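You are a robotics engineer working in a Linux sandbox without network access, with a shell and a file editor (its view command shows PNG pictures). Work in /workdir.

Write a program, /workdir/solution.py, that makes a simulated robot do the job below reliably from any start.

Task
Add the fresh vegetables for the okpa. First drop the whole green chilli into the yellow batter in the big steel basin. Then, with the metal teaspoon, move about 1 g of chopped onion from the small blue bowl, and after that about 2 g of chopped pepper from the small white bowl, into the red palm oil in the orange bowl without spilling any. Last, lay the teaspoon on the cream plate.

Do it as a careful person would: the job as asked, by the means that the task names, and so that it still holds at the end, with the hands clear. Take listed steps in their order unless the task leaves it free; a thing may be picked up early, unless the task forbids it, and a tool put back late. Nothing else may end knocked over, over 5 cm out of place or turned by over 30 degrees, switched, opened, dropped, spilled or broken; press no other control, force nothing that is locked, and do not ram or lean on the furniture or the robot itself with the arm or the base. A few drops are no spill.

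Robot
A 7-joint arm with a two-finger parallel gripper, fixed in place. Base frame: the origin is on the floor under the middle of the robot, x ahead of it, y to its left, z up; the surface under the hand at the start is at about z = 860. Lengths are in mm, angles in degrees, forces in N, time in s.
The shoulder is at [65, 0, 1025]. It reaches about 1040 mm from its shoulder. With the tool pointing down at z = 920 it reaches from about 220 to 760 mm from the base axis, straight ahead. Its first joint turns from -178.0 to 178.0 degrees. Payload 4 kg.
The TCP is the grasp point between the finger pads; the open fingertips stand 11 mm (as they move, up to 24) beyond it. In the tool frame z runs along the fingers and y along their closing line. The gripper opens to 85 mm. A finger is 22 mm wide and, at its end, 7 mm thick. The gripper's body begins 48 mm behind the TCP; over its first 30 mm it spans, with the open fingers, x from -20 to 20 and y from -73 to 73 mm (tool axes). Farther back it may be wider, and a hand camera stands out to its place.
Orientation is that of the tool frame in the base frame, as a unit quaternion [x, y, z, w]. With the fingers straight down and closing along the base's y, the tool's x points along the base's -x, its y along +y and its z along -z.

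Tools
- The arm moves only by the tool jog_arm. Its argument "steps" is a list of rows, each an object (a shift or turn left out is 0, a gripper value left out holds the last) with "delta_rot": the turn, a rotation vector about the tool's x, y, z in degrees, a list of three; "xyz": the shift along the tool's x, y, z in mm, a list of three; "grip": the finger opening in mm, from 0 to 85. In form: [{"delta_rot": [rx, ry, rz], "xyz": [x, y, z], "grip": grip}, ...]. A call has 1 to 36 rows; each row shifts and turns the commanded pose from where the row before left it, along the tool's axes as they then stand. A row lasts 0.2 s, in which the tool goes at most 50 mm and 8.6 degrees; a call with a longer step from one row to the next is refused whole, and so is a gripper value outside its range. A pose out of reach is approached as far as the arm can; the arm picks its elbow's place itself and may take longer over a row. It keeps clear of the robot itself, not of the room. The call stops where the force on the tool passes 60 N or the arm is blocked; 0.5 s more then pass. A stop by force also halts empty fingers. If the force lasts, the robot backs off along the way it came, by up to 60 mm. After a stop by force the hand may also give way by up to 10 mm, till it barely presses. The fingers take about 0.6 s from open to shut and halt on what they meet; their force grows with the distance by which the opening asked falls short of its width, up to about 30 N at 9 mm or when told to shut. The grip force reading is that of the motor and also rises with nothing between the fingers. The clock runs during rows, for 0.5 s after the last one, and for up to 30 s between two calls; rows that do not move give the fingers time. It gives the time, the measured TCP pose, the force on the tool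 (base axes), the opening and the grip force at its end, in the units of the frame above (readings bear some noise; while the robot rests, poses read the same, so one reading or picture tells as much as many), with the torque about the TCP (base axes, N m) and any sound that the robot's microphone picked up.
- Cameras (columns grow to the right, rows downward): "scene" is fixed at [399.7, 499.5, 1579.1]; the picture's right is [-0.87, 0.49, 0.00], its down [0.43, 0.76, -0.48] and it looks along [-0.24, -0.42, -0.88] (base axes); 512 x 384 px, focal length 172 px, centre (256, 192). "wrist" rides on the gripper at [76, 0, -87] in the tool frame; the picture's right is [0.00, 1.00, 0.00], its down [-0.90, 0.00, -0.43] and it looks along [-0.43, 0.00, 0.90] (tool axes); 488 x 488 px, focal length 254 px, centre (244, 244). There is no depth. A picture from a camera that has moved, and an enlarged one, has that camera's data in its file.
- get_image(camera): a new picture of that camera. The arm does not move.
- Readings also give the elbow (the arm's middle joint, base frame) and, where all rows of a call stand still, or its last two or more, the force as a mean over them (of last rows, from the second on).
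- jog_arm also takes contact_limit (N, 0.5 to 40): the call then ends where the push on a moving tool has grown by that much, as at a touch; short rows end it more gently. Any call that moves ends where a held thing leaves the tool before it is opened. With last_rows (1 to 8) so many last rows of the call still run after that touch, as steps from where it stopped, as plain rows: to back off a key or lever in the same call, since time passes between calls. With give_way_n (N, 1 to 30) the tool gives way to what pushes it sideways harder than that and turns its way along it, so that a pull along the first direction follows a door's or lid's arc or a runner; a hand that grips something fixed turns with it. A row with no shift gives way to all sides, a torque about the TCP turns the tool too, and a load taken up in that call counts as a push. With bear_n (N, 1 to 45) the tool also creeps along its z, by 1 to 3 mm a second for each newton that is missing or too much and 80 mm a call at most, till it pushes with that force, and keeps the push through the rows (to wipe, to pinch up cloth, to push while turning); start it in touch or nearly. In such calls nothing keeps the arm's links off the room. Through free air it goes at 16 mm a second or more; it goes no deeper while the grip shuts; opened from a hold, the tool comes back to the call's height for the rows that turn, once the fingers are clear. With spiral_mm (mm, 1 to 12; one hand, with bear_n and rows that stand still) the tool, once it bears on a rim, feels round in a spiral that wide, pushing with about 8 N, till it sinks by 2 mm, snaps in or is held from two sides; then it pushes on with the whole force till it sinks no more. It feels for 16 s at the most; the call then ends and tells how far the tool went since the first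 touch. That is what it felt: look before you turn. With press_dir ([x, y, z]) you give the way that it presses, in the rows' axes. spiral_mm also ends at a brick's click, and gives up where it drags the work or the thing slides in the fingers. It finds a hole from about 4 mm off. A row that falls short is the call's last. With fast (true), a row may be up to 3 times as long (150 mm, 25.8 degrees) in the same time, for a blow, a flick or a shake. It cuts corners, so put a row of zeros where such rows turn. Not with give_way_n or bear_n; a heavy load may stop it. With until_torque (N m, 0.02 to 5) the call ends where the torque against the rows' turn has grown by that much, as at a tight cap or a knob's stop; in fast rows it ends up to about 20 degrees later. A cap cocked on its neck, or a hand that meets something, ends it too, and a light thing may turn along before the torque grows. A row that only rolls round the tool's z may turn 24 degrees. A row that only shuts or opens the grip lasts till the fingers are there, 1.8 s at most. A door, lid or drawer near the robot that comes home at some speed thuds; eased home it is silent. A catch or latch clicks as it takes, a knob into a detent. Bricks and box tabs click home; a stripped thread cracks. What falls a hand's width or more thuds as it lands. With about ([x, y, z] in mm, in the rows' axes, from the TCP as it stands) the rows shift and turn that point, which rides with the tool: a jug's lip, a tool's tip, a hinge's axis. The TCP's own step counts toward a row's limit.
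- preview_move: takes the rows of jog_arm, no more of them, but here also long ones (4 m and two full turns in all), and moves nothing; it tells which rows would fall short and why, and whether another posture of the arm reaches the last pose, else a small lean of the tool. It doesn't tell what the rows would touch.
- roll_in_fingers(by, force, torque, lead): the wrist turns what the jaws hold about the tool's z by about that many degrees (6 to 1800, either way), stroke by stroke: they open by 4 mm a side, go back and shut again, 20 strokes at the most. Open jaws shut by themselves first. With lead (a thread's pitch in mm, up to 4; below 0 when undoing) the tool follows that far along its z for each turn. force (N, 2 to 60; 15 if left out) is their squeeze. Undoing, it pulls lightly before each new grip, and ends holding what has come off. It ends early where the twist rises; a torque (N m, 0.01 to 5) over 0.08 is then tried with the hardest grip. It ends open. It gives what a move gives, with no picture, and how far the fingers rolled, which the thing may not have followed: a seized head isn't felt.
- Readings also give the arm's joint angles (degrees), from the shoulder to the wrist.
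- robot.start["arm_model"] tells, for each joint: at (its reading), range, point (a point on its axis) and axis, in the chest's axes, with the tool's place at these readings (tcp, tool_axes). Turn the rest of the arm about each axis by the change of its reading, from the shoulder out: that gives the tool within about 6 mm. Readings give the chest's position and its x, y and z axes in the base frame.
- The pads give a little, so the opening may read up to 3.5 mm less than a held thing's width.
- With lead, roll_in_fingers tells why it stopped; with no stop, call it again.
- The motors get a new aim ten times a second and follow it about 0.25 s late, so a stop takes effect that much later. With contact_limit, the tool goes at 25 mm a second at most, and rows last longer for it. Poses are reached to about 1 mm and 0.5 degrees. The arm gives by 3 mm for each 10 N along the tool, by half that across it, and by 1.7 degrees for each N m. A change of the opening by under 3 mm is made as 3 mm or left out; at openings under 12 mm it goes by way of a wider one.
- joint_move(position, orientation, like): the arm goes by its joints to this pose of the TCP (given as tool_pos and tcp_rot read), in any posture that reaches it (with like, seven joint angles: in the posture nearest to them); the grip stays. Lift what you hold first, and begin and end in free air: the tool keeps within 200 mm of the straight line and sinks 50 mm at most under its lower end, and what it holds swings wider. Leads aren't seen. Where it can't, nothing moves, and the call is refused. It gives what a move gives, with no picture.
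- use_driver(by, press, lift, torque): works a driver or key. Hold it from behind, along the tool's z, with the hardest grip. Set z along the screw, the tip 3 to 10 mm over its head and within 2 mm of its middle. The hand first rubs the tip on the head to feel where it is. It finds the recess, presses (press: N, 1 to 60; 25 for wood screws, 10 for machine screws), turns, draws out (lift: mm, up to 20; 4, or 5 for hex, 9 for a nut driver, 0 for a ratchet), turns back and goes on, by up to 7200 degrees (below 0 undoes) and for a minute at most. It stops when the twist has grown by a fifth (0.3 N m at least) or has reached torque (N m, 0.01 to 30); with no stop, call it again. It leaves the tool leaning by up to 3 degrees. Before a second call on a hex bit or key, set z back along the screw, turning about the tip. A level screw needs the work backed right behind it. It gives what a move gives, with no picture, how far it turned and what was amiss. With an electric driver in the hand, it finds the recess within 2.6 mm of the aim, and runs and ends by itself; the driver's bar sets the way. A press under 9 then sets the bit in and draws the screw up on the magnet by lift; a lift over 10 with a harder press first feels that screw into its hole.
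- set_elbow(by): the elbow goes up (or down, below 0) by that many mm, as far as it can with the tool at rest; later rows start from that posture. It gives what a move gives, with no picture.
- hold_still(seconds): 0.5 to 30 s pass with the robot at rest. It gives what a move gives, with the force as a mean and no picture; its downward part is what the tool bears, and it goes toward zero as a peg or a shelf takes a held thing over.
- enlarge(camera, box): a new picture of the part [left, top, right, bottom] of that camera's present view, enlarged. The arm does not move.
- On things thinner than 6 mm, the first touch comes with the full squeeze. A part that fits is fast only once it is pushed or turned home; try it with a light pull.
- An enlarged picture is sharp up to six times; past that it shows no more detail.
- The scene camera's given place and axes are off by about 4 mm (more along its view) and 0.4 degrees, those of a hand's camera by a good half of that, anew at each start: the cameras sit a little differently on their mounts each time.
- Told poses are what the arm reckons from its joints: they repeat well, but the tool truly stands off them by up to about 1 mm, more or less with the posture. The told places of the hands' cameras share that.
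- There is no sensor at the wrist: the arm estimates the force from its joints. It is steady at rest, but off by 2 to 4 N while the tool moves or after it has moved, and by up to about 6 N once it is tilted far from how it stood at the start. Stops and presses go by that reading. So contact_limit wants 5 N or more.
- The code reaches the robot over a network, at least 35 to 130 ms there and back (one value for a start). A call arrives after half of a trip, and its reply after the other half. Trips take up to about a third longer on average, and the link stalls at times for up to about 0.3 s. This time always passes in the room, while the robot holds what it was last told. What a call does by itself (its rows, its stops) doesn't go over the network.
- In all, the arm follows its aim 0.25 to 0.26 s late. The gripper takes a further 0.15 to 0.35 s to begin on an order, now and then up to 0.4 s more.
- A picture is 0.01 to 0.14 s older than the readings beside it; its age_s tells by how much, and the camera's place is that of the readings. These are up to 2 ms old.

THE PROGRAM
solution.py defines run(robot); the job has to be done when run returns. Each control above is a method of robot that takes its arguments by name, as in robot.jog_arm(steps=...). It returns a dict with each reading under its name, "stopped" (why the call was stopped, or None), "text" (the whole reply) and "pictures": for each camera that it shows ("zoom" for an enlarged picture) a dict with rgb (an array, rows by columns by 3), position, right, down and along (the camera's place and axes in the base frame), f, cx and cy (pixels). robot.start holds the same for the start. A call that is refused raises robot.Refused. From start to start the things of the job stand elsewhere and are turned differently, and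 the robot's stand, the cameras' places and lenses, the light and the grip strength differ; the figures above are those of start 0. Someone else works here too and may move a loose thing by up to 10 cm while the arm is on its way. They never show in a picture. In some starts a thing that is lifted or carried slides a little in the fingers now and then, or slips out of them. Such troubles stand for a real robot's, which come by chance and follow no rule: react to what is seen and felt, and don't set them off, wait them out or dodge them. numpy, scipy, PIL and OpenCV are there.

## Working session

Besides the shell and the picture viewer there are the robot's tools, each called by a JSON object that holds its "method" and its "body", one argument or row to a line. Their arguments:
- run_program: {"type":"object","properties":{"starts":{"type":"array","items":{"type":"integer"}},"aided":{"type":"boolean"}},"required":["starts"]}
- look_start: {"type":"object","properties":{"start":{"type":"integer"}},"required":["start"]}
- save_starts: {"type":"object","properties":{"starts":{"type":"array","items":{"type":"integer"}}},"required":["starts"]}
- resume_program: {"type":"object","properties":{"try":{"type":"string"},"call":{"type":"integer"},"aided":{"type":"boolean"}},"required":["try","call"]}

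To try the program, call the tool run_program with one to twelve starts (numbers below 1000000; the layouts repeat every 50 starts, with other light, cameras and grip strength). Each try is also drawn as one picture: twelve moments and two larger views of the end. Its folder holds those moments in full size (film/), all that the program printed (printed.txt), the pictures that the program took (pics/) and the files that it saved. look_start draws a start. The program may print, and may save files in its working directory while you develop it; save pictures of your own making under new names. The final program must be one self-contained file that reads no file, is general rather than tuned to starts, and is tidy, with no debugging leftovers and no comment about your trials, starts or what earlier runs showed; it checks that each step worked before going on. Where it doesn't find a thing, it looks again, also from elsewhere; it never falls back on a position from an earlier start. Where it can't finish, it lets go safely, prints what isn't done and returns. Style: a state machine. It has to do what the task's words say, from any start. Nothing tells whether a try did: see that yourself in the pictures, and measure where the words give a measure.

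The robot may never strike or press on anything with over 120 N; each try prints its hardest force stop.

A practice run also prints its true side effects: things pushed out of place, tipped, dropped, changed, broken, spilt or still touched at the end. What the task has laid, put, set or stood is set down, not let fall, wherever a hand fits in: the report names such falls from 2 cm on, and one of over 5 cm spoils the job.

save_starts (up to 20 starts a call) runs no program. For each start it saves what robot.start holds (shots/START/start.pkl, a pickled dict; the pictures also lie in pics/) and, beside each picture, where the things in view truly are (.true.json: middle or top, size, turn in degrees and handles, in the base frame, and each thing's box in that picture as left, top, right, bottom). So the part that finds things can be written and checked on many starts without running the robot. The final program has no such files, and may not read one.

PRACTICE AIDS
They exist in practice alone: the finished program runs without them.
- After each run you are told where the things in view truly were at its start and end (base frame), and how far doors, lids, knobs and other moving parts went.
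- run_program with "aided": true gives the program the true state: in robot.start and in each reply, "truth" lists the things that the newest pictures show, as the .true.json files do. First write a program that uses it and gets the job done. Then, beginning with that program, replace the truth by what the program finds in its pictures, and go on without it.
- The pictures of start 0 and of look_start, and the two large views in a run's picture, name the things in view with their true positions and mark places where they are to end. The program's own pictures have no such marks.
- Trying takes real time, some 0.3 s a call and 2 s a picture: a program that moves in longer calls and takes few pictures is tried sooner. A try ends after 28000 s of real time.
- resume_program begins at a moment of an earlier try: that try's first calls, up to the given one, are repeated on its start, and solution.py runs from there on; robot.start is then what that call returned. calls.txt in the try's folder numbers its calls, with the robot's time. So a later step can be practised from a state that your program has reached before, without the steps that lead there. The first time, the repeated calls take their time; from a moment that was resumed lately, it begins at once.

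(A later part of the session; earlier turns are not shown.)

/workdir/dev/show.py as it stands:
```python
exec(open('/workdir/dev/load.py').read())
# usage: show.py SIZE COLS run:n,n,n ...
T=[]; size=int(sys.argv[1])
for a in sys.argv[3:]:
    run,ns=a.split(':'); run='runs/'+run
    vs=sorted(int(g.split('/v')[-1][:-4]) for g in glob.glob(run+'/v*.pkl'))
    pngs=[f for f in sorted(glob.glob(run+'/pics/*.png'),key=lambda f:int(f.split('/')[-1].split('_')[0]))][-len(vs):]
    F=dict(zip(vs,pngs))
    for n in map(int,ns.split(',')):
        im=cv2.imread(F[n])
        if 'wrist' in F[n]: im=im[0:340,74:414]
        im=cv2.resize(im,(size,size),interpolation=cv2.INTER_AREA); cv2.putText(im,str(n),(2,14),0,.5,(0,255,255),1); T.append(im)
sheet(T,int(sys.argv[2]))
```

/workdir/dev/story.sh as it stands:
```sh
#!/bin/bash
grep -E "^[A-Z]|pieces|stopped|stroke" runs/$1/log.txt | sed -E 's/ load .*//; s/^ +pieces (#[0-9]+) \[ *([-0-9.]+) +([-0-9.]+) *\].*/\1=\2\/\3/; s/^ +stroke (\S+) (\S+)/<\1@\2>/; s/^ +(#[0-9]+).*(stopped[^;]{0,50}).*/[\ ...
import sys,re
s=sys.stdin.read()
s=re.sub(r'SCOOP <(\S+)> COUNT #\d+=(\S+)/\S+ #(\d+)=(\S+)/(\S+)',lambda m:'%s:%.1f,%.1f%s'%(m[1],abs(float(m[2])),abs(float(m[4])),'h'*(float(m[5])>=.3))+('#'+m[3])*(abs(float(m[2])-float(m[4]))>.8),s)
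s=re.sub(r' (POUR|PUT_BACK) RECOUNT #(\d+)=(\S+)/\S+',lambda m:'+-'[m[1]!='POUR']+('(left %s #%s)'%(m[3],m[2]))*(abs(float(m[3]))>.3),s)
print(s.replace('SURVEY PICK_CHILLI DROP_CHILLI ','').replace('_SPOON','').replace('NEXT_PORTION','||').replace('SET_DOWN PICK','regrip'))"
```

{"method": "run_program", "body": {
  "starts": [124,125,126,127,128,129,130,131,132,133,134,168],
  "aided": true
}}

```text
start 124: the program ran to its end; ended at 554 s after 378 calls; force stops 0; side effects: none; picture: runs/120_start124/film.png
truly, at the start (base frame, mm): chilli pepper middle [288.0, 504.0, 866.0], turned -72.0 degrees; steel basin middle [612.0, 685.0, 910.0], turned 139.0 degrees; teaspoon middle [447.0, 19.0, 867.0], turned -7.0 degrees; blue bowl middle [193.0, 299.0, 884.0], turned -113.0 degrees; orange bowl middle [559.0, 219.0, 893.0], turned -45.0 degrees; white bowl middle [431.0, 409.0, 884.0], turned 80.0 degrees; cream plate middle [607.0, -80.0, 879.0], turned -43.0 degrees
truly, at the end (base frame, mm): steel basin middle [612.0, 685.0, 910.0], turned 139.0 degrees; teaspoon middle [608.0, -79.0, 877.0], turned -49.0 degrees; blue bowl middle [193.0, 299.0, 884.0], turned -113.0 degrees; orange bowl middle [559.0, 219.0, 893.0], turned -45.0 degrees; white bowl middle [432.0, 410.0, 884.0], turned 79.0 degrees; cream plate middle [605.0, -77.0, 879.0], turned -43.0 degrees; kettle lid middle [854.0, 203.0, 1004.0], turned 116.0 degrees; pink spoon middle [824.0, -230.0, 867.0], turned -45.0 degrees; aluminium kettle middle [836.0, 239.0, 986.0], turned 116.0 degrees
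PICK_SPOON: the fingers missed the teaspoon's handle
onion: about 1.01 g of 1 g in the oil
pepper: about 1.97 g of 2 g in the oil
Done.

start 125: the program ran to its end; ended at 225 s after 145 calls; force stops 0; side effects: none; picture: runs/120_start125/film.png
truly, at the start (base frame, mm): chilli pepper middle [194.0, 633.0, 866.0], turned 144.0 degrees; steel basin middle [601.0, 561.0, 910.0], turned -45.0 degrees; teaspoon middle [298.0, 268.0, 867.0], turned 49.0 degrees; blue bowl middle [187.0, 403.0, 884.0], turned 134.0 degrees; orange bowl middle [374.0, 151.0, 893.0], turned -42.0 degrees; white bowl middle [285.0, 497.0, 884.0], turned 38.0 degrees; cream plate middle [570.0, -21.0, 879.0], turned 139.0 degrees
truly, at the end (base frame, mm): steel basin middle [601.0, 561.0, 910.0], turned -45.0 degrees; teaspoon middle [346.0, 213.0, 867.0], turned 41.0 degrees; blue bowl middle [187.0, 403.0, 884.0], turned 134.0 degrees; orange bowl middle [374.0, 151.0, 893.0], turned -42.0 degrees; white bowl middle [285.0, 497.0, 884.0], turned 38.0 degrees; cream plate middle [570.0, -21.0, 879.0], turned 139.0 degrees; wooden stirring stick middle [-36.0, 643.0, 866.0], turned -45.0 degrees
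PICK_SPOON: the teaspoon was not found
onion: about 0.00 g of 1 g in the oil
pepper: about 0.00 g of 2 g in the oil
Not done: the onion is not all in the oil; the pepper is not all in the oil; the teaspoon was not seen on the plate

start 126: the program ran to its end; ended at 877 s after 1175 calls; force stops 0; side effects: none; picture: runs/120_start126/film.png
truly, at the start (base frame, mm): chilli pepper middle [466.0, 275.0, 866.0], turned 141.0 degrees; steel basin middle [811.0, 10.0, 910.0], turned -79.0 degrees; teaspoon middle [296.0, -68.0, 867.0], turned -137.0 degrees; blue bowl middle [354.0, 96.0, 884.0], turned -34.0 degrees; orange bowl middle [500.0, -240.0, 893.0], turned -90.0 degrees; white bowl middle [531.0, -52.0, 884.0], turned 80.0 degrees; cream plate middle [363.0, -494.0, 879.0], turned -177.0 degrees
truly, at the end (base frame, mm): steel basin middle [811.0, 10.0, 910.0], turned -79.0 degrees; teaspoon middle [363.0, -493.0, 876.0], turned -110.0 degrees; orange bowl middle [500.0, -240.0, 893.0], turned -90.0 degrees; cream plate middle [363.0, -494.0, 879.0], turned -177.0 degrees; kettle lid middle [697.0, -461.0, 1004.0], turned 71.0 degrees; aluminium kettle middle [710.0, -422.0, 986.0], turned 71.0 degrees; pink spoon middle [370.0, -745.0, 867.0], turned -90.0 degrees
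truly, parts that move: blender speed dial turns from 0 (shut) to 80 (open) degrees: 0 at the start, 0 to 0 on the way, 0 at the end
POUR: the arm fell short of its aim
POUR: no clear way was found
POUR: no clear way was found
POUR: no clear way was found
POUR: no clear way was found
POUR: no clear way was found
onion: about 1.01 g of 1 g in the oil
pepper: about 2.09 g of 2 g in the oil
Done.

start 127: the program ran to its end; ended at 573 s after 373 calls; force stops 0; side effects: none; picture: runs/120_start127/film.png
truly, at the start (base frame, mm): chilli pepper middle [339.0, 712.0, 866.0], turned 126.0 degrees; steel basin middle [630.0, 624.0, 910.0], turned 48.0 degrees; teaspoon middle [258.0, 264.0, 867.0], turned 125.0 degrees; blue bowl middle [217.0, 593.0, 884.0], turned 33.0 degrees; orange bowl middle [523.0, 255.0, 893.0], turned -45.0 degrees; white bowl middle [394.0, 405.0, 884.0], turned -36.0 degrees; cream plate middle [586.0, -68.0, 879.0], turned 45.0 degrees
truly, at the end (base frame, mm): steel basin middle [630.0, 624.0, 910.0], turned 48.0 degrees; teaspoon middle [586.0, -68.0, 876.0], turned -47.0 degrees; blue bowl middle [222.0, 592.0, 884.0], turned 31.0 degrees; orange bowl middle [523.0, 255.0, 893.0], turned -45.0 degrees; white bowl middle [394.0, 405.0, 884.0], turned -36.0 degrees; cream plate middle [585.0, -68.0, 879.0], turned 44.0 degrees; pink spoon middle [789.0, -194.0, 867.0], turned -45.0 degrees; kettle lid middle [819.0, 238.0, 1004.0], turned 116.0 degrees
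onion: about 1.01 g of 1 g in the oil
pepper: about 1.97 g of 2 g in the oil
Done.

start 128: the program ran to its end; ended at 497 s after 326 calls; force stops 0; side effects: none; picture: runs/120_start128/film.png
truly, at the start (base frame, mm): chilli pepper middle [243.0, 585.0, 866.0], turned 135.0 degrees; steel basin middle [674.0, 632.0, 910.0], turned -127.0 degrees; teaspoon middle [387.0, 180.0, 867.0], turned -73.0 degrees; blue bowl middle [247.0, 423.0, 884.0], turned -124.0 degrees; orange bowl middle [594.0, 255.0, 893.0], turned -45.0 degrees; white bowl middle [450.0, 364.0, 884.0], turned -126.0 degrees; cream plate middle [663.0, -46.0, 879.0], turned 88.0 degrees
truly, at the end (base frame, mm): steel basin middle [674.0, 632.0, 910.0], turned -127.0 degrees; teaspoon middle [663.0, -45.0, 877.0], turned -53.0 degrees; blue bowl middle [249.0, 423.0, 884.0], turned -124.0 degrees; orange bowl middle [594.0, 255.0, 893.0], turned -45.0 degrees; white bowl middle [450.0, 363.0, 884.0], turned -126.0 degrees; cream plate middle [662.0, -45.0, 879.0], turned 88.0 degrees; kettle lid middle [889.0, 238.0, 1004.0], turned 116.0 degrees; pink spoon middle [859.0, -194.0, 867.0], turned -45.0 degrees; aluminium kettle middle [871.0, 275.0, 986.0], turned 116.0 degrees
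truly, parts that move: top counter drawer slides from 0 (shut) to 475 (open) mm: 0 at the start, 0 to 0 on the way, 0 at the end
onion: about 1.01 g of 1 g in the oil
pepper: about 1.97 g of 2 g in the oil
Done.

start 129: the program ran to its end; ended at 676 s after 477 calls; force stops 0; side effects: none; picture: runs/120_start129/film.png
truly, at the start (base frame, mm): chilli pepper middle [421.0, 528.0, 866.0], turned -7.0 degrees; steel basin middle [655.0, 635.0, 910.0], turned -31.0 degrees; teaspoon middle [362.0, 246.0, 867.0], turned -89.0 degrees; blue bowl middle [265.0, 641.0, 884.0], turned 135.0 degrees; orange bowl middle [594.0, 255.0, 893.0], turned -45.0 degrees; white bowl middle [436.0, 357.0, 884.0], turned 135.0 degrees; cream plate middle [694.0, -46.0, 879.0], turned -169.0 degrees
truly, at the end (base frame, mm): steel basin middle [655.0, 635.0, 910.0], turned -31.0 degrees; teaspoon middle [692.0, -44.0, 876.0], turned -57.0 degrees; blue bowl middle [265.0, 641.0, 884.0], turned 135.0 degrees; orange bowl middle [594.0, 255.0, 893.0], turned -45.0 degrees; white bowl middle [437.0, 356.0, 884.0], turned 134.0 degrees; cream plate middle [694.0, -45.0, 879.0], turned -169.0 degrees; kettle lid middle [889.0, 238.0, 1004.0], turned 116.0 degrees; pink spoon middle [859.0, -194.0, 867.0], turned -45.0 degrees; aluminium kettle middle [871.0, 275.0, 986.0], turned 116.0 degrees
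truly, parts that move: blender speed dial turns from 0 (shut) to 80 (open) degrees: 0 at the start, 0 to 0 on the way, 0 at the end
onion: about 1.01 g of 1 g in the oil
pepper: about 2.09 g of 2 g in the oil
Done.

start 130: the program ran to its end; ended at 685 s after 622 calls; force stops 0; side effects: none; picture: runs/120_start130/film.png
truly, at the start (base frame, mm): chilli pepper middle [481.0, 248.0, 866.0], turned 166.0 degrees; steel basin middle [808.0, 28.0, 910.0], turned -73.0 degrees; teaspoon middle [327.0, -24.0, 867.0], turned 179.0 degrees; blue bowl middle [279.0, 66.0, 884.0], turned -92.0 degrees; orange bowl middle [450.0, -240.0, 893.0], turned -90.0 degrees; white bowl middle [495.0, -45.0, 884.0], turned 88.0 degrees; cream plate middle [296.0, -512.0, 879.0], turned 139.0 degrees
truly, at the end (base frame, mm): steel basin middle [808.0, 28.0, 910.0], turned -73.0 degrees; teaspoon middle [297.0, -512.0, 877.0], turned -125.0 degrees; orange bowl middle [450.0, -240.0, 893.0], turned -90.0 degrees; white bowl middle [495.0, -45.0, 884.0], turned 88.0 degrees; cream plate middle [296.0, -511.0, 879.0], turned 139.0 degrees; kettle lid middle [647.0, -461.0, 1004.0], turned 71.0 degrees; aluminium kettle middle [660.0, -422.0, 986.0], turned 71.0 degrees; pink spoon middle [320.0, -745.0, 867.0], turned -90.0 degrees
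truly, parts that move: blender speed dial turns from 0 (shut) to 80 (open) degrees: 0 at the start, 0 to 0 on the way, 0 at the end
POUR: no clear way was found
onion: about 1.01 g of 1 g in the oil
pepper: about 2.09 g of 2 g in the oil
Done.

start 131: the program ran to its end; ended at 501 s after 318 calls; force stops 0; side effects: none; picture: runs/120_start131/film.png
truly, at the start (base frame, mm): chilli pepper middle [737.0, 127.0, 866.0], turned 138.0 degrees; steel basin middle [792.0, -86.0, 910.0], turned -5.0 degrees; teaspoon middle [348.0, -146.0, 867.0], turned 103.0 degrees; blue bowl middle [526.0, 196.0, 884.0], turned 119.0 degrees; orange bowl middle [500.0, -290.0, 893.0], turned -90.0 degrees; white bowl middle [519.0, -27.0, 884.0], turned 56.0 degrees; cream plate middle [314.0, -543.0, 879.0], turned 176.0 degrees; kettle lid middle [697.0, -511.0, 1004.0], turned 71.0 degrees
truly, at the end (base frame, mm): steel basin middle [792.0, -86.0, 910.0], turned -6.0 degrees; teaspoon middle [315.0, -541.0, 876.0], turned -117.0 degrees; blue bowl middle [526.0, 196.0, 884.0], turned 119.0 degrees; orange bowl middle [500.0, -290.0, 893.0], turned -90.0 degrees; white bowl middle [519.0, -27.0, 884.0], turned 57.0 degrees; cream plate middle [314.0, -543.0, 879.0], turned 176.0 degrees; kettle lid middle [697.0, -511.0, 1004.0], turned 71.0 degrees; pink spoon middle [370.0, -795.0, 867.0], turned -90.0 degrees; aluminium kettle middle [710.0, -472.0, 986.0], turned 71.0 degrees
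truly, parts that move: top counter drawer slides from 0 (shut) to 475 (open) mm: 0 at the start, 0 to 0 on the way, 0 at the end; left counter cupboard door turns from 0 (shut) to 108 (open) degrees: 0 at the start, 0 to 0 on the way, 0 at the end
onion: about 1.01 g of 1 g in the oil
pepper: about 1.97 g of 2 g in the oil
Done.

start 132: the program ran to its end; ended at 456 s after 310 calls; force stops 0; side effects: none; picture: runs/120_start132/film.png
truly, at the start (base frame, mm): chilli pepper middle [155.0, 641.0, 866.0], turned -36.0 degrees; steel basin middle [610.0, 656.0, 910.0], turned -57.0 degrees; teaspoon middle [231.0, 264.0, 867.0], turned 133.0 degrees; blue bowl middle [266.0, 488.0, 884.0], turned 41.0 degrees; orange bowl middle [523.0, 255.0, 893.0], turned -45.0 degrees; white bowl middle [375.0, 375.0, 884.0], turned 56.0 degrees; cream plate middle [617.0, 8.0, 879.0], turned 115.0 degrees; wooden stirring stick middle [-35.0, 643.0, 866.0], turned -45.0 degrees
truly, at the end (base frame, mm): steel basin middle [610.0, 656.0, 910.0], turned -57.0 degrees; teaspoon middle [614.0, 10.0, 876.0], turned -42.0 degrees; blue bowl middle [266.0, 488.0, 884.0], turned 41.0 degrees; orange bowl middle [523.0, 255.0, 893.0], turned -45.0 degrees; white bowl middle [375.0, 375.0, 884.0], turned 56.0 degrees; cream plate middle [616.0, 9.0, 879.0], turned 116.0 degrees; kettle lid middle [819.0, 238.0, 1004.0], turned 116.0 degrees; aluminium kettle middle [801.0, 275.0, 986.0], turned 116.0 degrees; pink spoon middle [789.0, -195.0, 867.0], turned -45.0 degrees
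truly, parts that move: blender speed dial turns from 0 (shut) to 80 (open) degrees: 0 at the start, 0 to 0 on the way, 0 at the end
onion: about 1.01 g of 1 g in the oil
pepper: about 2.09 g of 2 g in the oil
Done.

start 133: the program ran to its end; ended at 639 s after 419 calls; force stops 0; side effects: none; picture: runs/120_start133/film.png
truly, at the start (base frame, mm): chilli pepper middle [343.0, 478.0, 866.0], turned -129.0 degrees; steel basin middle [672.0, 491.0, 910.0], turned -45.0 degrees; teaspoon middle [423.0, 68.0, 867.0], turned 172.0 degrees; blue bowl middle [337.0, 248.0, 884.0], turned -50.0 degrees; orange bowl middle [594.0, 184.0, 893.0], turned -45.0 degrees; white bowl middle [433.0, 368.0, 884.0], turned 136.0 degrees; cream plate middle [703.0, -62.0, 879.0], turned -131.0 degrees; wooden stirring stick middle [35.0, 573.0, 866.0], turned -45.0 degrees
truly, at the end (base frame, mm): steel basin middle [672.0, 491.0, 910.0], turned -45.0 degrees; teaspoon middle [703.0, -62.0, 876.0], turned -64.0 degrees; blue bowl middle [339.0, 245.0, 884.0], turned -51.0 degrees; orange bowl middle [594.0, 184.0, 893.0], turned -45.0 degrees; white bowl middle [433.0, 368.0, 884.0], turned 136.0 degrees; cream plate middle [703.0, -62.0, 879.0], turned -131.0 degrees; kettle lid middle [890.0, 167.0, 1004.0], turned 116.0 degrees; aluminium kettle middle [872.0, 204.0, 986.0], turned 116.0 degrees; pink spoon middle [859.0, -265.0, 867.0], turned -45.0 degrees
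truly, parts that move: top counter drawer slides from 0 (shut) to 475 (open) mm: 0 at the start, 0 to 0 on the way, 0 at the end; second counter drawer slides from 0 (shut) to 475 (open) mm: 0 at the start, 0 to 0 on the way, 0 at the end; left counter cupboard door turns from 0 (shut) to 108 (open) degrees: 0 at the start, 0 to 0 on the way, 0 at the end
onion: about 1.01 g of 1 g in the oil
pepper: about 1.97 g of 2 g in the oil
Done.

start 134: the program ran to its end; ended at 593 s after 390 calls; force stops 0; side effects: none; picture: runs/120_start134/film.png
truly, at the start (base frame, mm): chilli pepper middle [384.0, 665.0, 866.0], turned -167.0 degrees; steel basin middle [647.0, 624.0, 910.0], turned -46.0 degrees; teaspoon middle [213.0, 262.0, 867.0], turned 90.0 degrees; blue bowl middle [285.0, 554.0, 884.0], turned 66.0 degrees; orange bowl middle [559.0, 219.0, 893.0], turned -45.0 degrees; white bowl middle [464.0, 412.0, 884.0], turned 137.0 degrees; cream plate middle [677.0, -45.0, 879.0], turned -63.0 degrees
truly, at the end (base frame, mm): steel basin middle [647.0, 624.0, 910.0], turned -46.0 degrees; teaspoon middle [677.0, -46.0, 878.0], turned -54.0 degrees; blue bowl middle [286.0, 554.0, 884.0], turned 66.0 degrees; orange bowl middle [558.0, 219.0, 893.0], turned -45.0 degrees; white bowl middle [465.0, 412.0, 884.0], turned 137.0 degrees; cream plate middle [677.0, -44.0, 879.0], turned -64.0 degrees; kettle lid middle [854.0, 203.0, 1004.0], turned 116.0 degrees; aluminium kettle middle [836.0, 239.0, 986.0], turned 116.0 degrees; pink spoon middle [824.0, -230.0, 867.0], turned -45.0 degrees
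truly, parts that move: top counter drawer slides from 0 (shut) to 475 (open) mm: 0 at the start, 0 to 0 on the way, 0 at the end; second counter drawer slides from 0 (shut) to 475 (open) mm: 0 at the start, 0 to 0 on the way, 0 at the end
onion: about 1.01 g of 1 g in the oil
pepper: about 1.97 g of 2 g in the oil
Done.

start 168: the program ran to its end; ended at 837 s after 628 calls; force stops 0; side effects: none; picture: runs/120_start168/film.png
truly, at the start (base frame, mm): steel basin middle [575.0, 673.0, 910.0], turned -82.0 degrees; teaspoon middle [389.0, 96.0, 867.0], turned 45.0 degrees; blue bowl middle [183.0, 346.0, 884.0], turned -39.0 degrees; orange bowl middle [523.0, 255.0, 893.0], turned -45.0 degrees; white bowl middle [266.0, 213.0, 884.0], turned 45.0 degrees; cream plate middle [590.0, -41.0, 879.0], turned 89.0 degrees
truly, at the end (base frame, mm): steel basin middle [575.0, 673.0, 910.0], turned -82.0 degrees; teaspoon middle [590.0, -41.0, 878.0], turned -54.0 degrees; blue bowl middle [183.0, 346.0, 884.0], turned -39.0 degrees; orange bowl middle [523.0, 255.0, 893.0], turned -45.0 degrees; white bowl middle [266.0, 213.0, 884.0], turned 45.0 degrees; cream plate middle [590.0, -41.0, 879.0], turned 89.0 degrees; kettle lid middle [819.0, 238.0, 1004.0], turned 116.0 degrees; pink spoon middle [789.0, -194.0, 867.0], turned -45.0 degrees; aluminium kettle middle [801.0, 275.0, 986.0], turned 116.0 degrees
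truly, parts that move: top counter drawer slides from 0 (shut) to 475 (open) mm: 0 at the start, 0 to 0 on the way, 0 at the end; left counter cupboard door turns from 0 (shut) to 108 (open) degrees: 0 at the start, 0 to 0 on the way, 0 at the end; second counter drawer slides from 0 (shut) to 475 (open) mm: 0 at the start, 0 to 0 on the way, 0 at the end
PICK_SPOON: the teaspoon is no longer under the fingers
onion: about 1.01 g of 1 g in the oil
pepper: about 1.97 g of 2 g in the oil
Done.
```

```bash
cd /workdir; grep -E "picture|^[A-Z]" runs/120_start125/log.txt | tr '\n' ' ' | sed 's/ picture//g; s/  */ /g'; echo; dev/story.sh 120_start126; dev/story.sh 120_start130; grep -v "preview" runs/120_start126/log.txt | grep -B4 -A12 "out of reach" | grep -v picture | cut -c1-120 | head -50
```

```text
 #1 SURVEY load 0 [] #6 #7 #10 #11 #14 #15 #18 #19 #20 PICK_CHILLI load 0 [] #26 #30 DROP_CHILLI load 0 [] #36 #39 PICK_SPOON load 0 [] #47 NUDGE_SPOON load 0 [] PICK_SPOON load 0 [] #58 #61 #62 #65 #66 #69 #72 #75 #78 #79 #82 #83 #86 #87 #90 #91 #92 #95 #98 #101 #104 #111 #112 #115 #116 #119 #120 #123 #124 #125 #128 #131 #134 #137 GIVE_UP load 0 [] RECOVER load 0 [] RECOVER load 0 [] RECOVER load 0 [] RECOVER load 0 [] 
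PICK 24@-101:1.0,1.0+ 23@-62:2.1,1.9+ 23@-32:3.1,3.0+ 27@68:1.3,1.0 POUR MAKE_ROOM RECOVER RECOUNT #131=1./-0.- 27@108:1.0,1.0 POUR MAKE_ROOM RECOVER- 26@138:1.0,0.3 25@88:0.9,1.0 POUR MAKE_ROOM RECOVER- 25@-81:1.0,1.1 POUR MAKE_ROOM RECOVER- 24@-41:1.1,1.0 POUR MAKE_ROOM RECOVER- 24@129:0.0,0.0 23@69:0.0,0.0 23@-101:0.0,0.0 22@-61:0.9,1.1 POUR MAKE_ROOM RECOVER- 24@-21:2.0,2.0- 22@98:0.0,0.0 22@139:0.0,0.0 20@119:1.0,1.0+ || 24@-106:1.0,1.1+ 23@-66:0.9,1.1+ 23@-37:1.0,1.0+ 23@23:4.2,4.1+ 21@-126:1.0,1.0+ 23@113:1.0,1.0+ 21@44:4.4,4.3+ 18@-86:3.8,4.0+ || LAY CHECK 
PICK NUDGE PICK 24@-93:1.9,2.0+ 23@-53:0.9,1.0+ 24@77:0.9,1.0+ 24@117:0.9,1.0 POUR MAKE_ROOM RECOVER- 18@97:0.7,0.9h- 16@127:0.9,1.1+ 22@-73:0.0,0.0 23@-33:1.3,1.0+ 24@-103:0.9,1.1+ || 24@-106:1.5,2.0h- 23@-66:2.2,2.1+ 23@-136:2.1,2.0+ 23@-26:1.0,1.0+ 23@14:1.0,1.0+ 23@44:2.8,3.1h- 23@104:0.9,1.1+ 18@-86:2.0,2.0+ 21@124:2.1,2.0+ 18@-46:3.6,3.5+ 22@-126:2.1,2.1+ || LAY CHECK 
  #124 t206.2 rows 3 [ 525 -166  967] -108 10 0 F [-1 -1 -1] w 6.8 j [-156  -55  -92  -51]  
    fit_hold #125 [55  0 27 10  0  0] q0.78 depth 18 | err [0 0 0] pitch -1/1
    rim orange bowl 0.91 [-0.3  0.3]
  #126 t209.1 rows 17 [ 525 -167  961] -108 -19 0 F [ 0 -1  0] w 6.8 j [-175  -60  -89  -32]  ['out of reach, approached
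MAKE_ROOM load 1 [6]
RECOVER load 1 [6]
  #128 t212.3 rows 4 [ 524 -165  991] -108 -19 0 F [-1 -1 -4] w 6.8 j [-176  -60  -84  -34]  
  #129 t214.9 rows 9 [ 525 -167 1040] -108 23 0 F [-1  1 -2] w 6.8 j [-152  -61  -76  -52]  
RECOUNT load 1 [6]
    fit_hold #130 [55  0 27 10  0 -1] q0.81 depth 18 | err [0 0 0] pitch -14/14
    pieces #131 [ 1. -0.] [54.81, 0.16, 26.53, 9.59, -0.21, -0.79]
PUT_BACK load 1 [6]
  #133 t219.6 rows 16 [367 163 974] -101 23 0 F [ 1  1 -2] w 6.8 j [-99 -70 -68 -74]  
  #134 t221.0 rows 4 [371 170 949] -102 9 0 F [-1  0 -1] w 6.8 j [-100  -65  -70  -69]  
```

```bash
cd /workdir; python dev/show.py 400 3 120_start125:47,58,62,66,82,120; sed -n '/#47/,/#58/p' runs/120_start125/log.txt | cut -c1-100; grep -E "rows|^[A-Z]|joint_move" runs/120_start126/log.txt | sed -n '/#103/,/#126/p' | cut -c1-90
```

```text
  #47 picture
    fit_spoon r-1 q0.82 err [-0.7  1.6 -7. ] tilt 0
    fit_spoon r2 q0.76 err [ 0.5  3.  -7. ] tilt 0
NUDGE_SPOON load 0 []
  #49 t79.6 rows 2 [ 261  225 1170] 48 12 0 F [ 0 -1 -2] w 0.0 j [ 51 -10   2  -1]  
  #50 t81.4 rows 6 [ 260  230 1004] 3 5 0 F [-1 -2  0] w 0.0 j [ 46   0  -7 -52]  
  #51 t82.5 rows 3 [261 230 900] 4 5 0 F [-2 -4  0] w 0.0 j [ 51  10  -3 -55]  
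  #52 t83.7 rows 3 [260 230 885] 4 5 0 F [ 0 -2 -1] w 0.0 j [ 51  12  -3 -56]  
  #53 t85.3 rows 5 [244 255 885] 4 6 0 F [ 0 -2  0] w 0.0 j [ 56  13  -4 -64]  
  #54 t87.2 rows 6 [ 244  254 1006] 4 6 0 F [ 0 -2 -2] w 0.0 j [ 54   1  -5 -58]  
PICK_SPOON load 0 []
  #55 t88.6 rows 2 [ 244  255 1006] 4 6 0 F [ 0 -3 -2] w 19.9 j [ 54   1  -5 -58]  
  #57 t90.5 rows 6 [ 245  251 1170] 49 12 0 F [-3 -2 -3] w 19.9 j [54 -9  0 -5]  
  #58 picture
  #1030 t671.9 rows 9 [505   3 985] -66 24 0 F [ 0  2 -1] w 6.8 j [ 36  20  26 -87]  
POUR load 1 [7, 1]
  #1034 t674.9 rows 7 [ 522 -175  975] -108 23 0 F [-1  2 -1] w 6.8 j [ 15  34  36 -94]  
  #1035 t676.1 rows 3 [ 525 -167  968] -108 9 0 F [-1  0  0] w 6.8 j [  5  31  31 -85]  
  #1037 t680.8 rows 17 [ 506 -220  992] -107 -66 1 F [ 0 -1 -2] w 6.8 j [-50  53   8 -43] 
  #1038 t683.6 rows 11 [ 522 -177  995] -108 9 0 F [0 1 1] w 6.8 j [  2  29  28 -85]  
RECOUNT load 1 [7, 1]
SCOOP load 0 [7, 2]
  #1042 t687.7 rows 12 [472 -11 989] -36 9 0 F [-1 -1  0] w 6.8 j [ 10  12   9 -40]  
  #1043 t688.9 rows 3 [473 -12 955] -36 9 0 F [-2  0  2] w 6.8 j [ 10  15   9 -40]  
  #1045 t691.6 rows 7 [507 -36 956] -36 -34 0 F [-1  0  0] w 6.8 j [-11  47   6 -20]  
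  #1046 t695.2 rows 15 [482 -19 961] -36 22 0 F [ 1  0 -2] w 6.8 j [ 24  11  18 -57]  
COUNT load None [7, 2]
  #1049 t698.6 rows 9 [481 -17 985] -36 23 0 F [-1  1 -3] w 6.8 j [ 32   9  25 -56]  
POUR load 1 [7, 2]
  #1053 t702.7 rows 12 [ 522 -174  975] -108 23 0 F [-1  2 -3] w 6.8 j [ 17  35  40 -92]  
  #1054 t704.0 rows 3 [ 525 -167  967] -108 9 0 F [0 0 0] w 6.8 j [  7  31  35 -82]  
  #1056 t708.6 rows 17 [ 506 -221 1000] -109 -67 0 F [ 0  0 -3] w 6.8 j [-51  53   7 -45] 
  #1057 t711.6 rows 11 [ 522 -176  995] -108 9 0 F [0 1 0] w 6.8 j [  2  29  27 -85]  
RECOUNT load 1 [7, 2]
SCOOP load 0 [7, 3]
  #1061 t716.7 rows 18 [464 -82 990] 23 8 0 F [ 0 -1 -2] w 6.8 j [-18  13  -3  42]  
  #1062 t717.9 rows 3 [464 -83 955] 23 8 0 F [-2  0  0] w 6.8 j [-18  16  -3  43]  
  #1064 t720.5 rows 7 [505 -64 956] 23 -34 0 F [-1  1 -1] w 6.8 j [ 2 47  2 23]  
  #1065 t724.1 rows 15 [476 -78 963] 23 21 0 F [ 1 -1 -1] w 6.8 j [-31  12 -11  58]  
COUNT load None [7, 3]
  #1068 t727.4 rows 9 [473 -79 985] 23 23 0 F [-1 -1 -3] w 6.8 j [-37  10 -16  58]  
POUR load 4 [7, 3]
  #1072 t732.7 rows 18 [ 523 -174  976] -108 23 0 F [ 0  2 -1] w 6.8 j [ 17  34  40 -92]  
  #1073 t734.0 rows 3 [ 525 -167  968] -108 8 0 F [ 0  0 -1] w 6.8 j [  7  31  34 -82]  
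  #1075 t738.5 rows 17 [ 505 -221 1000] -108 -67 0 F [ 0  0 -3] w 6.8 j [-51  53   8 -44] 
  #1076 t741.4 rows 11 [ 520 -176  995] -108 8 0 F [-1  1  0] w 6.8 j [  1  29  27 -85]  
RECOUNT load 4 [7, 3]
SCOOP load 0 [7, 7]
  #1080 t744.8 rows 9 [572   5 990] -125 8 0 F [-1 -1  0] w 6.8 j [  20   36   29 -119]  
  #1081 t746.0 rows 3 [572   4 955] -126 8 0 F [0 0 0] w 6.8 j [  20   37   28 -119]  
  #1083 t748.8 rows 7 [548 -30 956] -126 -37 0 F [0 0 0] w 6.8 j [-20  25   8 -67]  
  #1084 t752.4 rows 15 [565  -6 964] -126 20 0 F [ 0  1 -3] w 6.8 j [  22   42   28 -125] 
COUNT load None [7, 7]
  #1087 t755.6 rows 9 [568  -4 985] -126 22 0 F [-1  1 -2] w 6.8 j [  22   43   29 -124]  
POUR load 1 [7, 7]
  #1091 t759.0 rows 9 [ 542 -186  974] -128 22 0 F [-2  2 -1] w 6.8 j [   6   41   32 -109
  #1092 t760.3 rows 3 [ 547 -180  968] -128 8 0 F [0 1 0] w 6.8 j [  -1   36   27 -102]  
  #1094 t764.9 rows 17 [ 511 -223 1000] -128 -67 0 F [-1  0 -2] w 6.8 j [-57  44   3 -43] 
  #1095 t767.9 rows 11 [ 540 -187  995] -128 7 0 F [-2  0  1] w 6.8 j [  -4   33   23 -104
RECOUNT load 1 [7, 7]
SCOOP load 0 [7, 8]
  #1099 t776.7 rows 36 [ 558 -118  990] 113 7 0 F [-1 -1 -1] w 6.8 j [-36  39 -37 115]  
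  #1100 t778.0 rows 3 [ 559 -119  956] 113 7 0 F [-2  0  1] w 6.8 j [-36  40 -37 115]  
  #1102 t780.8 rows 7 [542 -79 956] 113 -34 0 F [-2  2  0] w 6.8 j [ -5  27 -23  66]  
  #1103 t784.4 rows 15 [ 553 -108  964] 113 21 0 F [-1  0 -2] w 6.8 j [-40  47 -41 119]  
COUNT load None [7, 8]
  #1106 t787.6 rows 9 [ 556 -109  985] 113 23 0 F [-2  0 -2] w 6.8 j [-40  48 -41 119]  
POUR load 1 [7, 8]
  #1110 t795.3 rows 30 [ 520 -174  974] -108 23 0 F [-1  2  1] w 6.8 j [ 15  34  36 -94]  
  #1111 t796.6 rows 3 [ 522 -166  968] -108 9 0 F [-1  0  0] w 6.8 j [  5  30  31 -84]  
  #1113 t801.2 rows 17 [ 506 -221 1000] -108 -67 0 F [-1  0 -3] w 6.8 j [-51  53   6 -45] 
  #1114 t804.0 rows 11 [ 521 -177  994] -108 9 0 F [-1  0  1] w 6.8 j [  0  28  26 -85]  
RECOUNT load 1 [7, 8]
SCOOP load 0 [7, 9]
  #1118 t809.7 rows 20 [ 479 -102  990] 43 8 0 F [-1 -1 -1] w 6.8 j [-27  17 -10  64]  
  #1119 t810.9 rows 3 [ 479 -103  955] 43 8 0 F [-2  1  1] w 6.8 j [-26  20 -10  64]  
  #1121 t813.7 rows 7 [509 -74 957] 43 -36 0 F [-1  0  0] w 6.8 j [ 4 44 -1 35]  
  #1122 t817.4 rows 15 [488 -94 963] 44 20 0 F [ 0  0 -2] w 6.8 j [-41  19 -19  78]  
COUNT load None [7, 9]
  #1125 t820.7 rows 10 [486 -97 986] 43 23 0 F [-1 -1 -1] w 6.8 j [-45  17 -21  80]  
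POUR load 4 [7, 9]
  #1129 t826.5 rows 20 [ 520 -174  974] -108 23 0 F [-2  2 -2] w 6.8 j [ 19  35  44 -90]  
  #1130 t827.8 rows 3 [ 524 -168  969] -108 9 0 F [-1  0  0] w 6.8 j [  9  32  38 -80]  
  #1132 t832.4 rows 17 [ 504 -220  999] -107 -67 0 F [-1 -1 -2] w 6.8 j [-50  52   8 -43] 
  #1133 t835.2 rows 11 [ 519 -176  994] -108 9 0 F [-1 -1  0] w 6.8 j [  2  29  28 -85]  
RECOUNT load 4 [7, 9]
SCOOP load 0 [7, 13]
  #1137 t838.6 rows 9 [526  18 990] -86 8 0 F [ 0 -2 -1] w 6.8 j [ 21  25  20 -90]  
  #1138 t839.9 rows 3 [526  17 954] -86 8 0 F [0 0 1] w 6.8 j [ 21  27  20 -90]  
  #1140 t842.9 rows 8 [528 -24 959] -86 -37 0 F [-1 -1 -1] w 6.8 j [-18  37   9 -48]  
  #1141 t846.6 rows 15 [527   5 963] -86 21 0 F [-1 -1 -1] w 6.8 j [ 33  29  29 -97]  
COUNT load None [7, 13]
  #1144 t849.8 rows 9 [526   8 986] -86 23 0 F [-1  1 -2] w 6.8 j [ 35  28  30 -99]  
POUR load 4 [7, 13]
  #1148 t853.2 rows 9 [ 519 -175  975] -108 22 0 F [-1  3 -2] w 6.8 j [ 14  34  36 -93]  
  #1149 t854.5 rows 3 [ 522 -167  968] -108 9 0 F [-1  0 -1] w 6.8 j [  5  30  31 -84]  
  #1151 t859.1 rows 17 [ 506 -221  999] -108 -67 0 F [-1  1 -2] w 6.8 j [-51  53   6 -45] 
  #1152 t862.0 rows 11 [ 522 -177  994] -109 9 0 F [-1  1  0] w 6.8 j [  1  29  26 -86]  
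RECOUNT load 4 [7, 13]
NEXT_PORTION load 0 [7, 17]
LAY_SPOON load 0 [7, 17]
  #1156 t866.6 rows 15 [ 369 -480  998] -108 8 0 F [0 1 0] w 6.8 j [-39  35  26 -45]  
  #1157 t868.0 rows 4 [ 367 -481  940] -108 8 0 F [-1  1  0] w 6.8 j [-39  38  26 -44]  
  #1159 t871.0 rows 9 [ 366 -484  900] -108 9 0 F [-2  1  0] w 6.8 j [-40  40  25 -44]  
  #1160 t872.5 rows 2 [ 365 -484  900] -108 9 0 F [-2  1  0] w 20.8 j [-40  40  25 -44]  
  #1161 t873.9 rows 4 [ 365 -485  930] -108 9 0 F [-2  0 -2] w 20.8 j [-40  38  26 -44]  
  #1162 t875.2 rows 3 [ 365 -485 1020] -108 9 0 F [-2  0 -1] w 20.8 j [-40  35  27 -45]  
CHECK load 0 [7, 17]
  #1164 t876.9 rows 4 [ 380 -443 1170] -108 11 0 F [-2  0 -1] w 20.8 j [-36  31  29 -49]  
```

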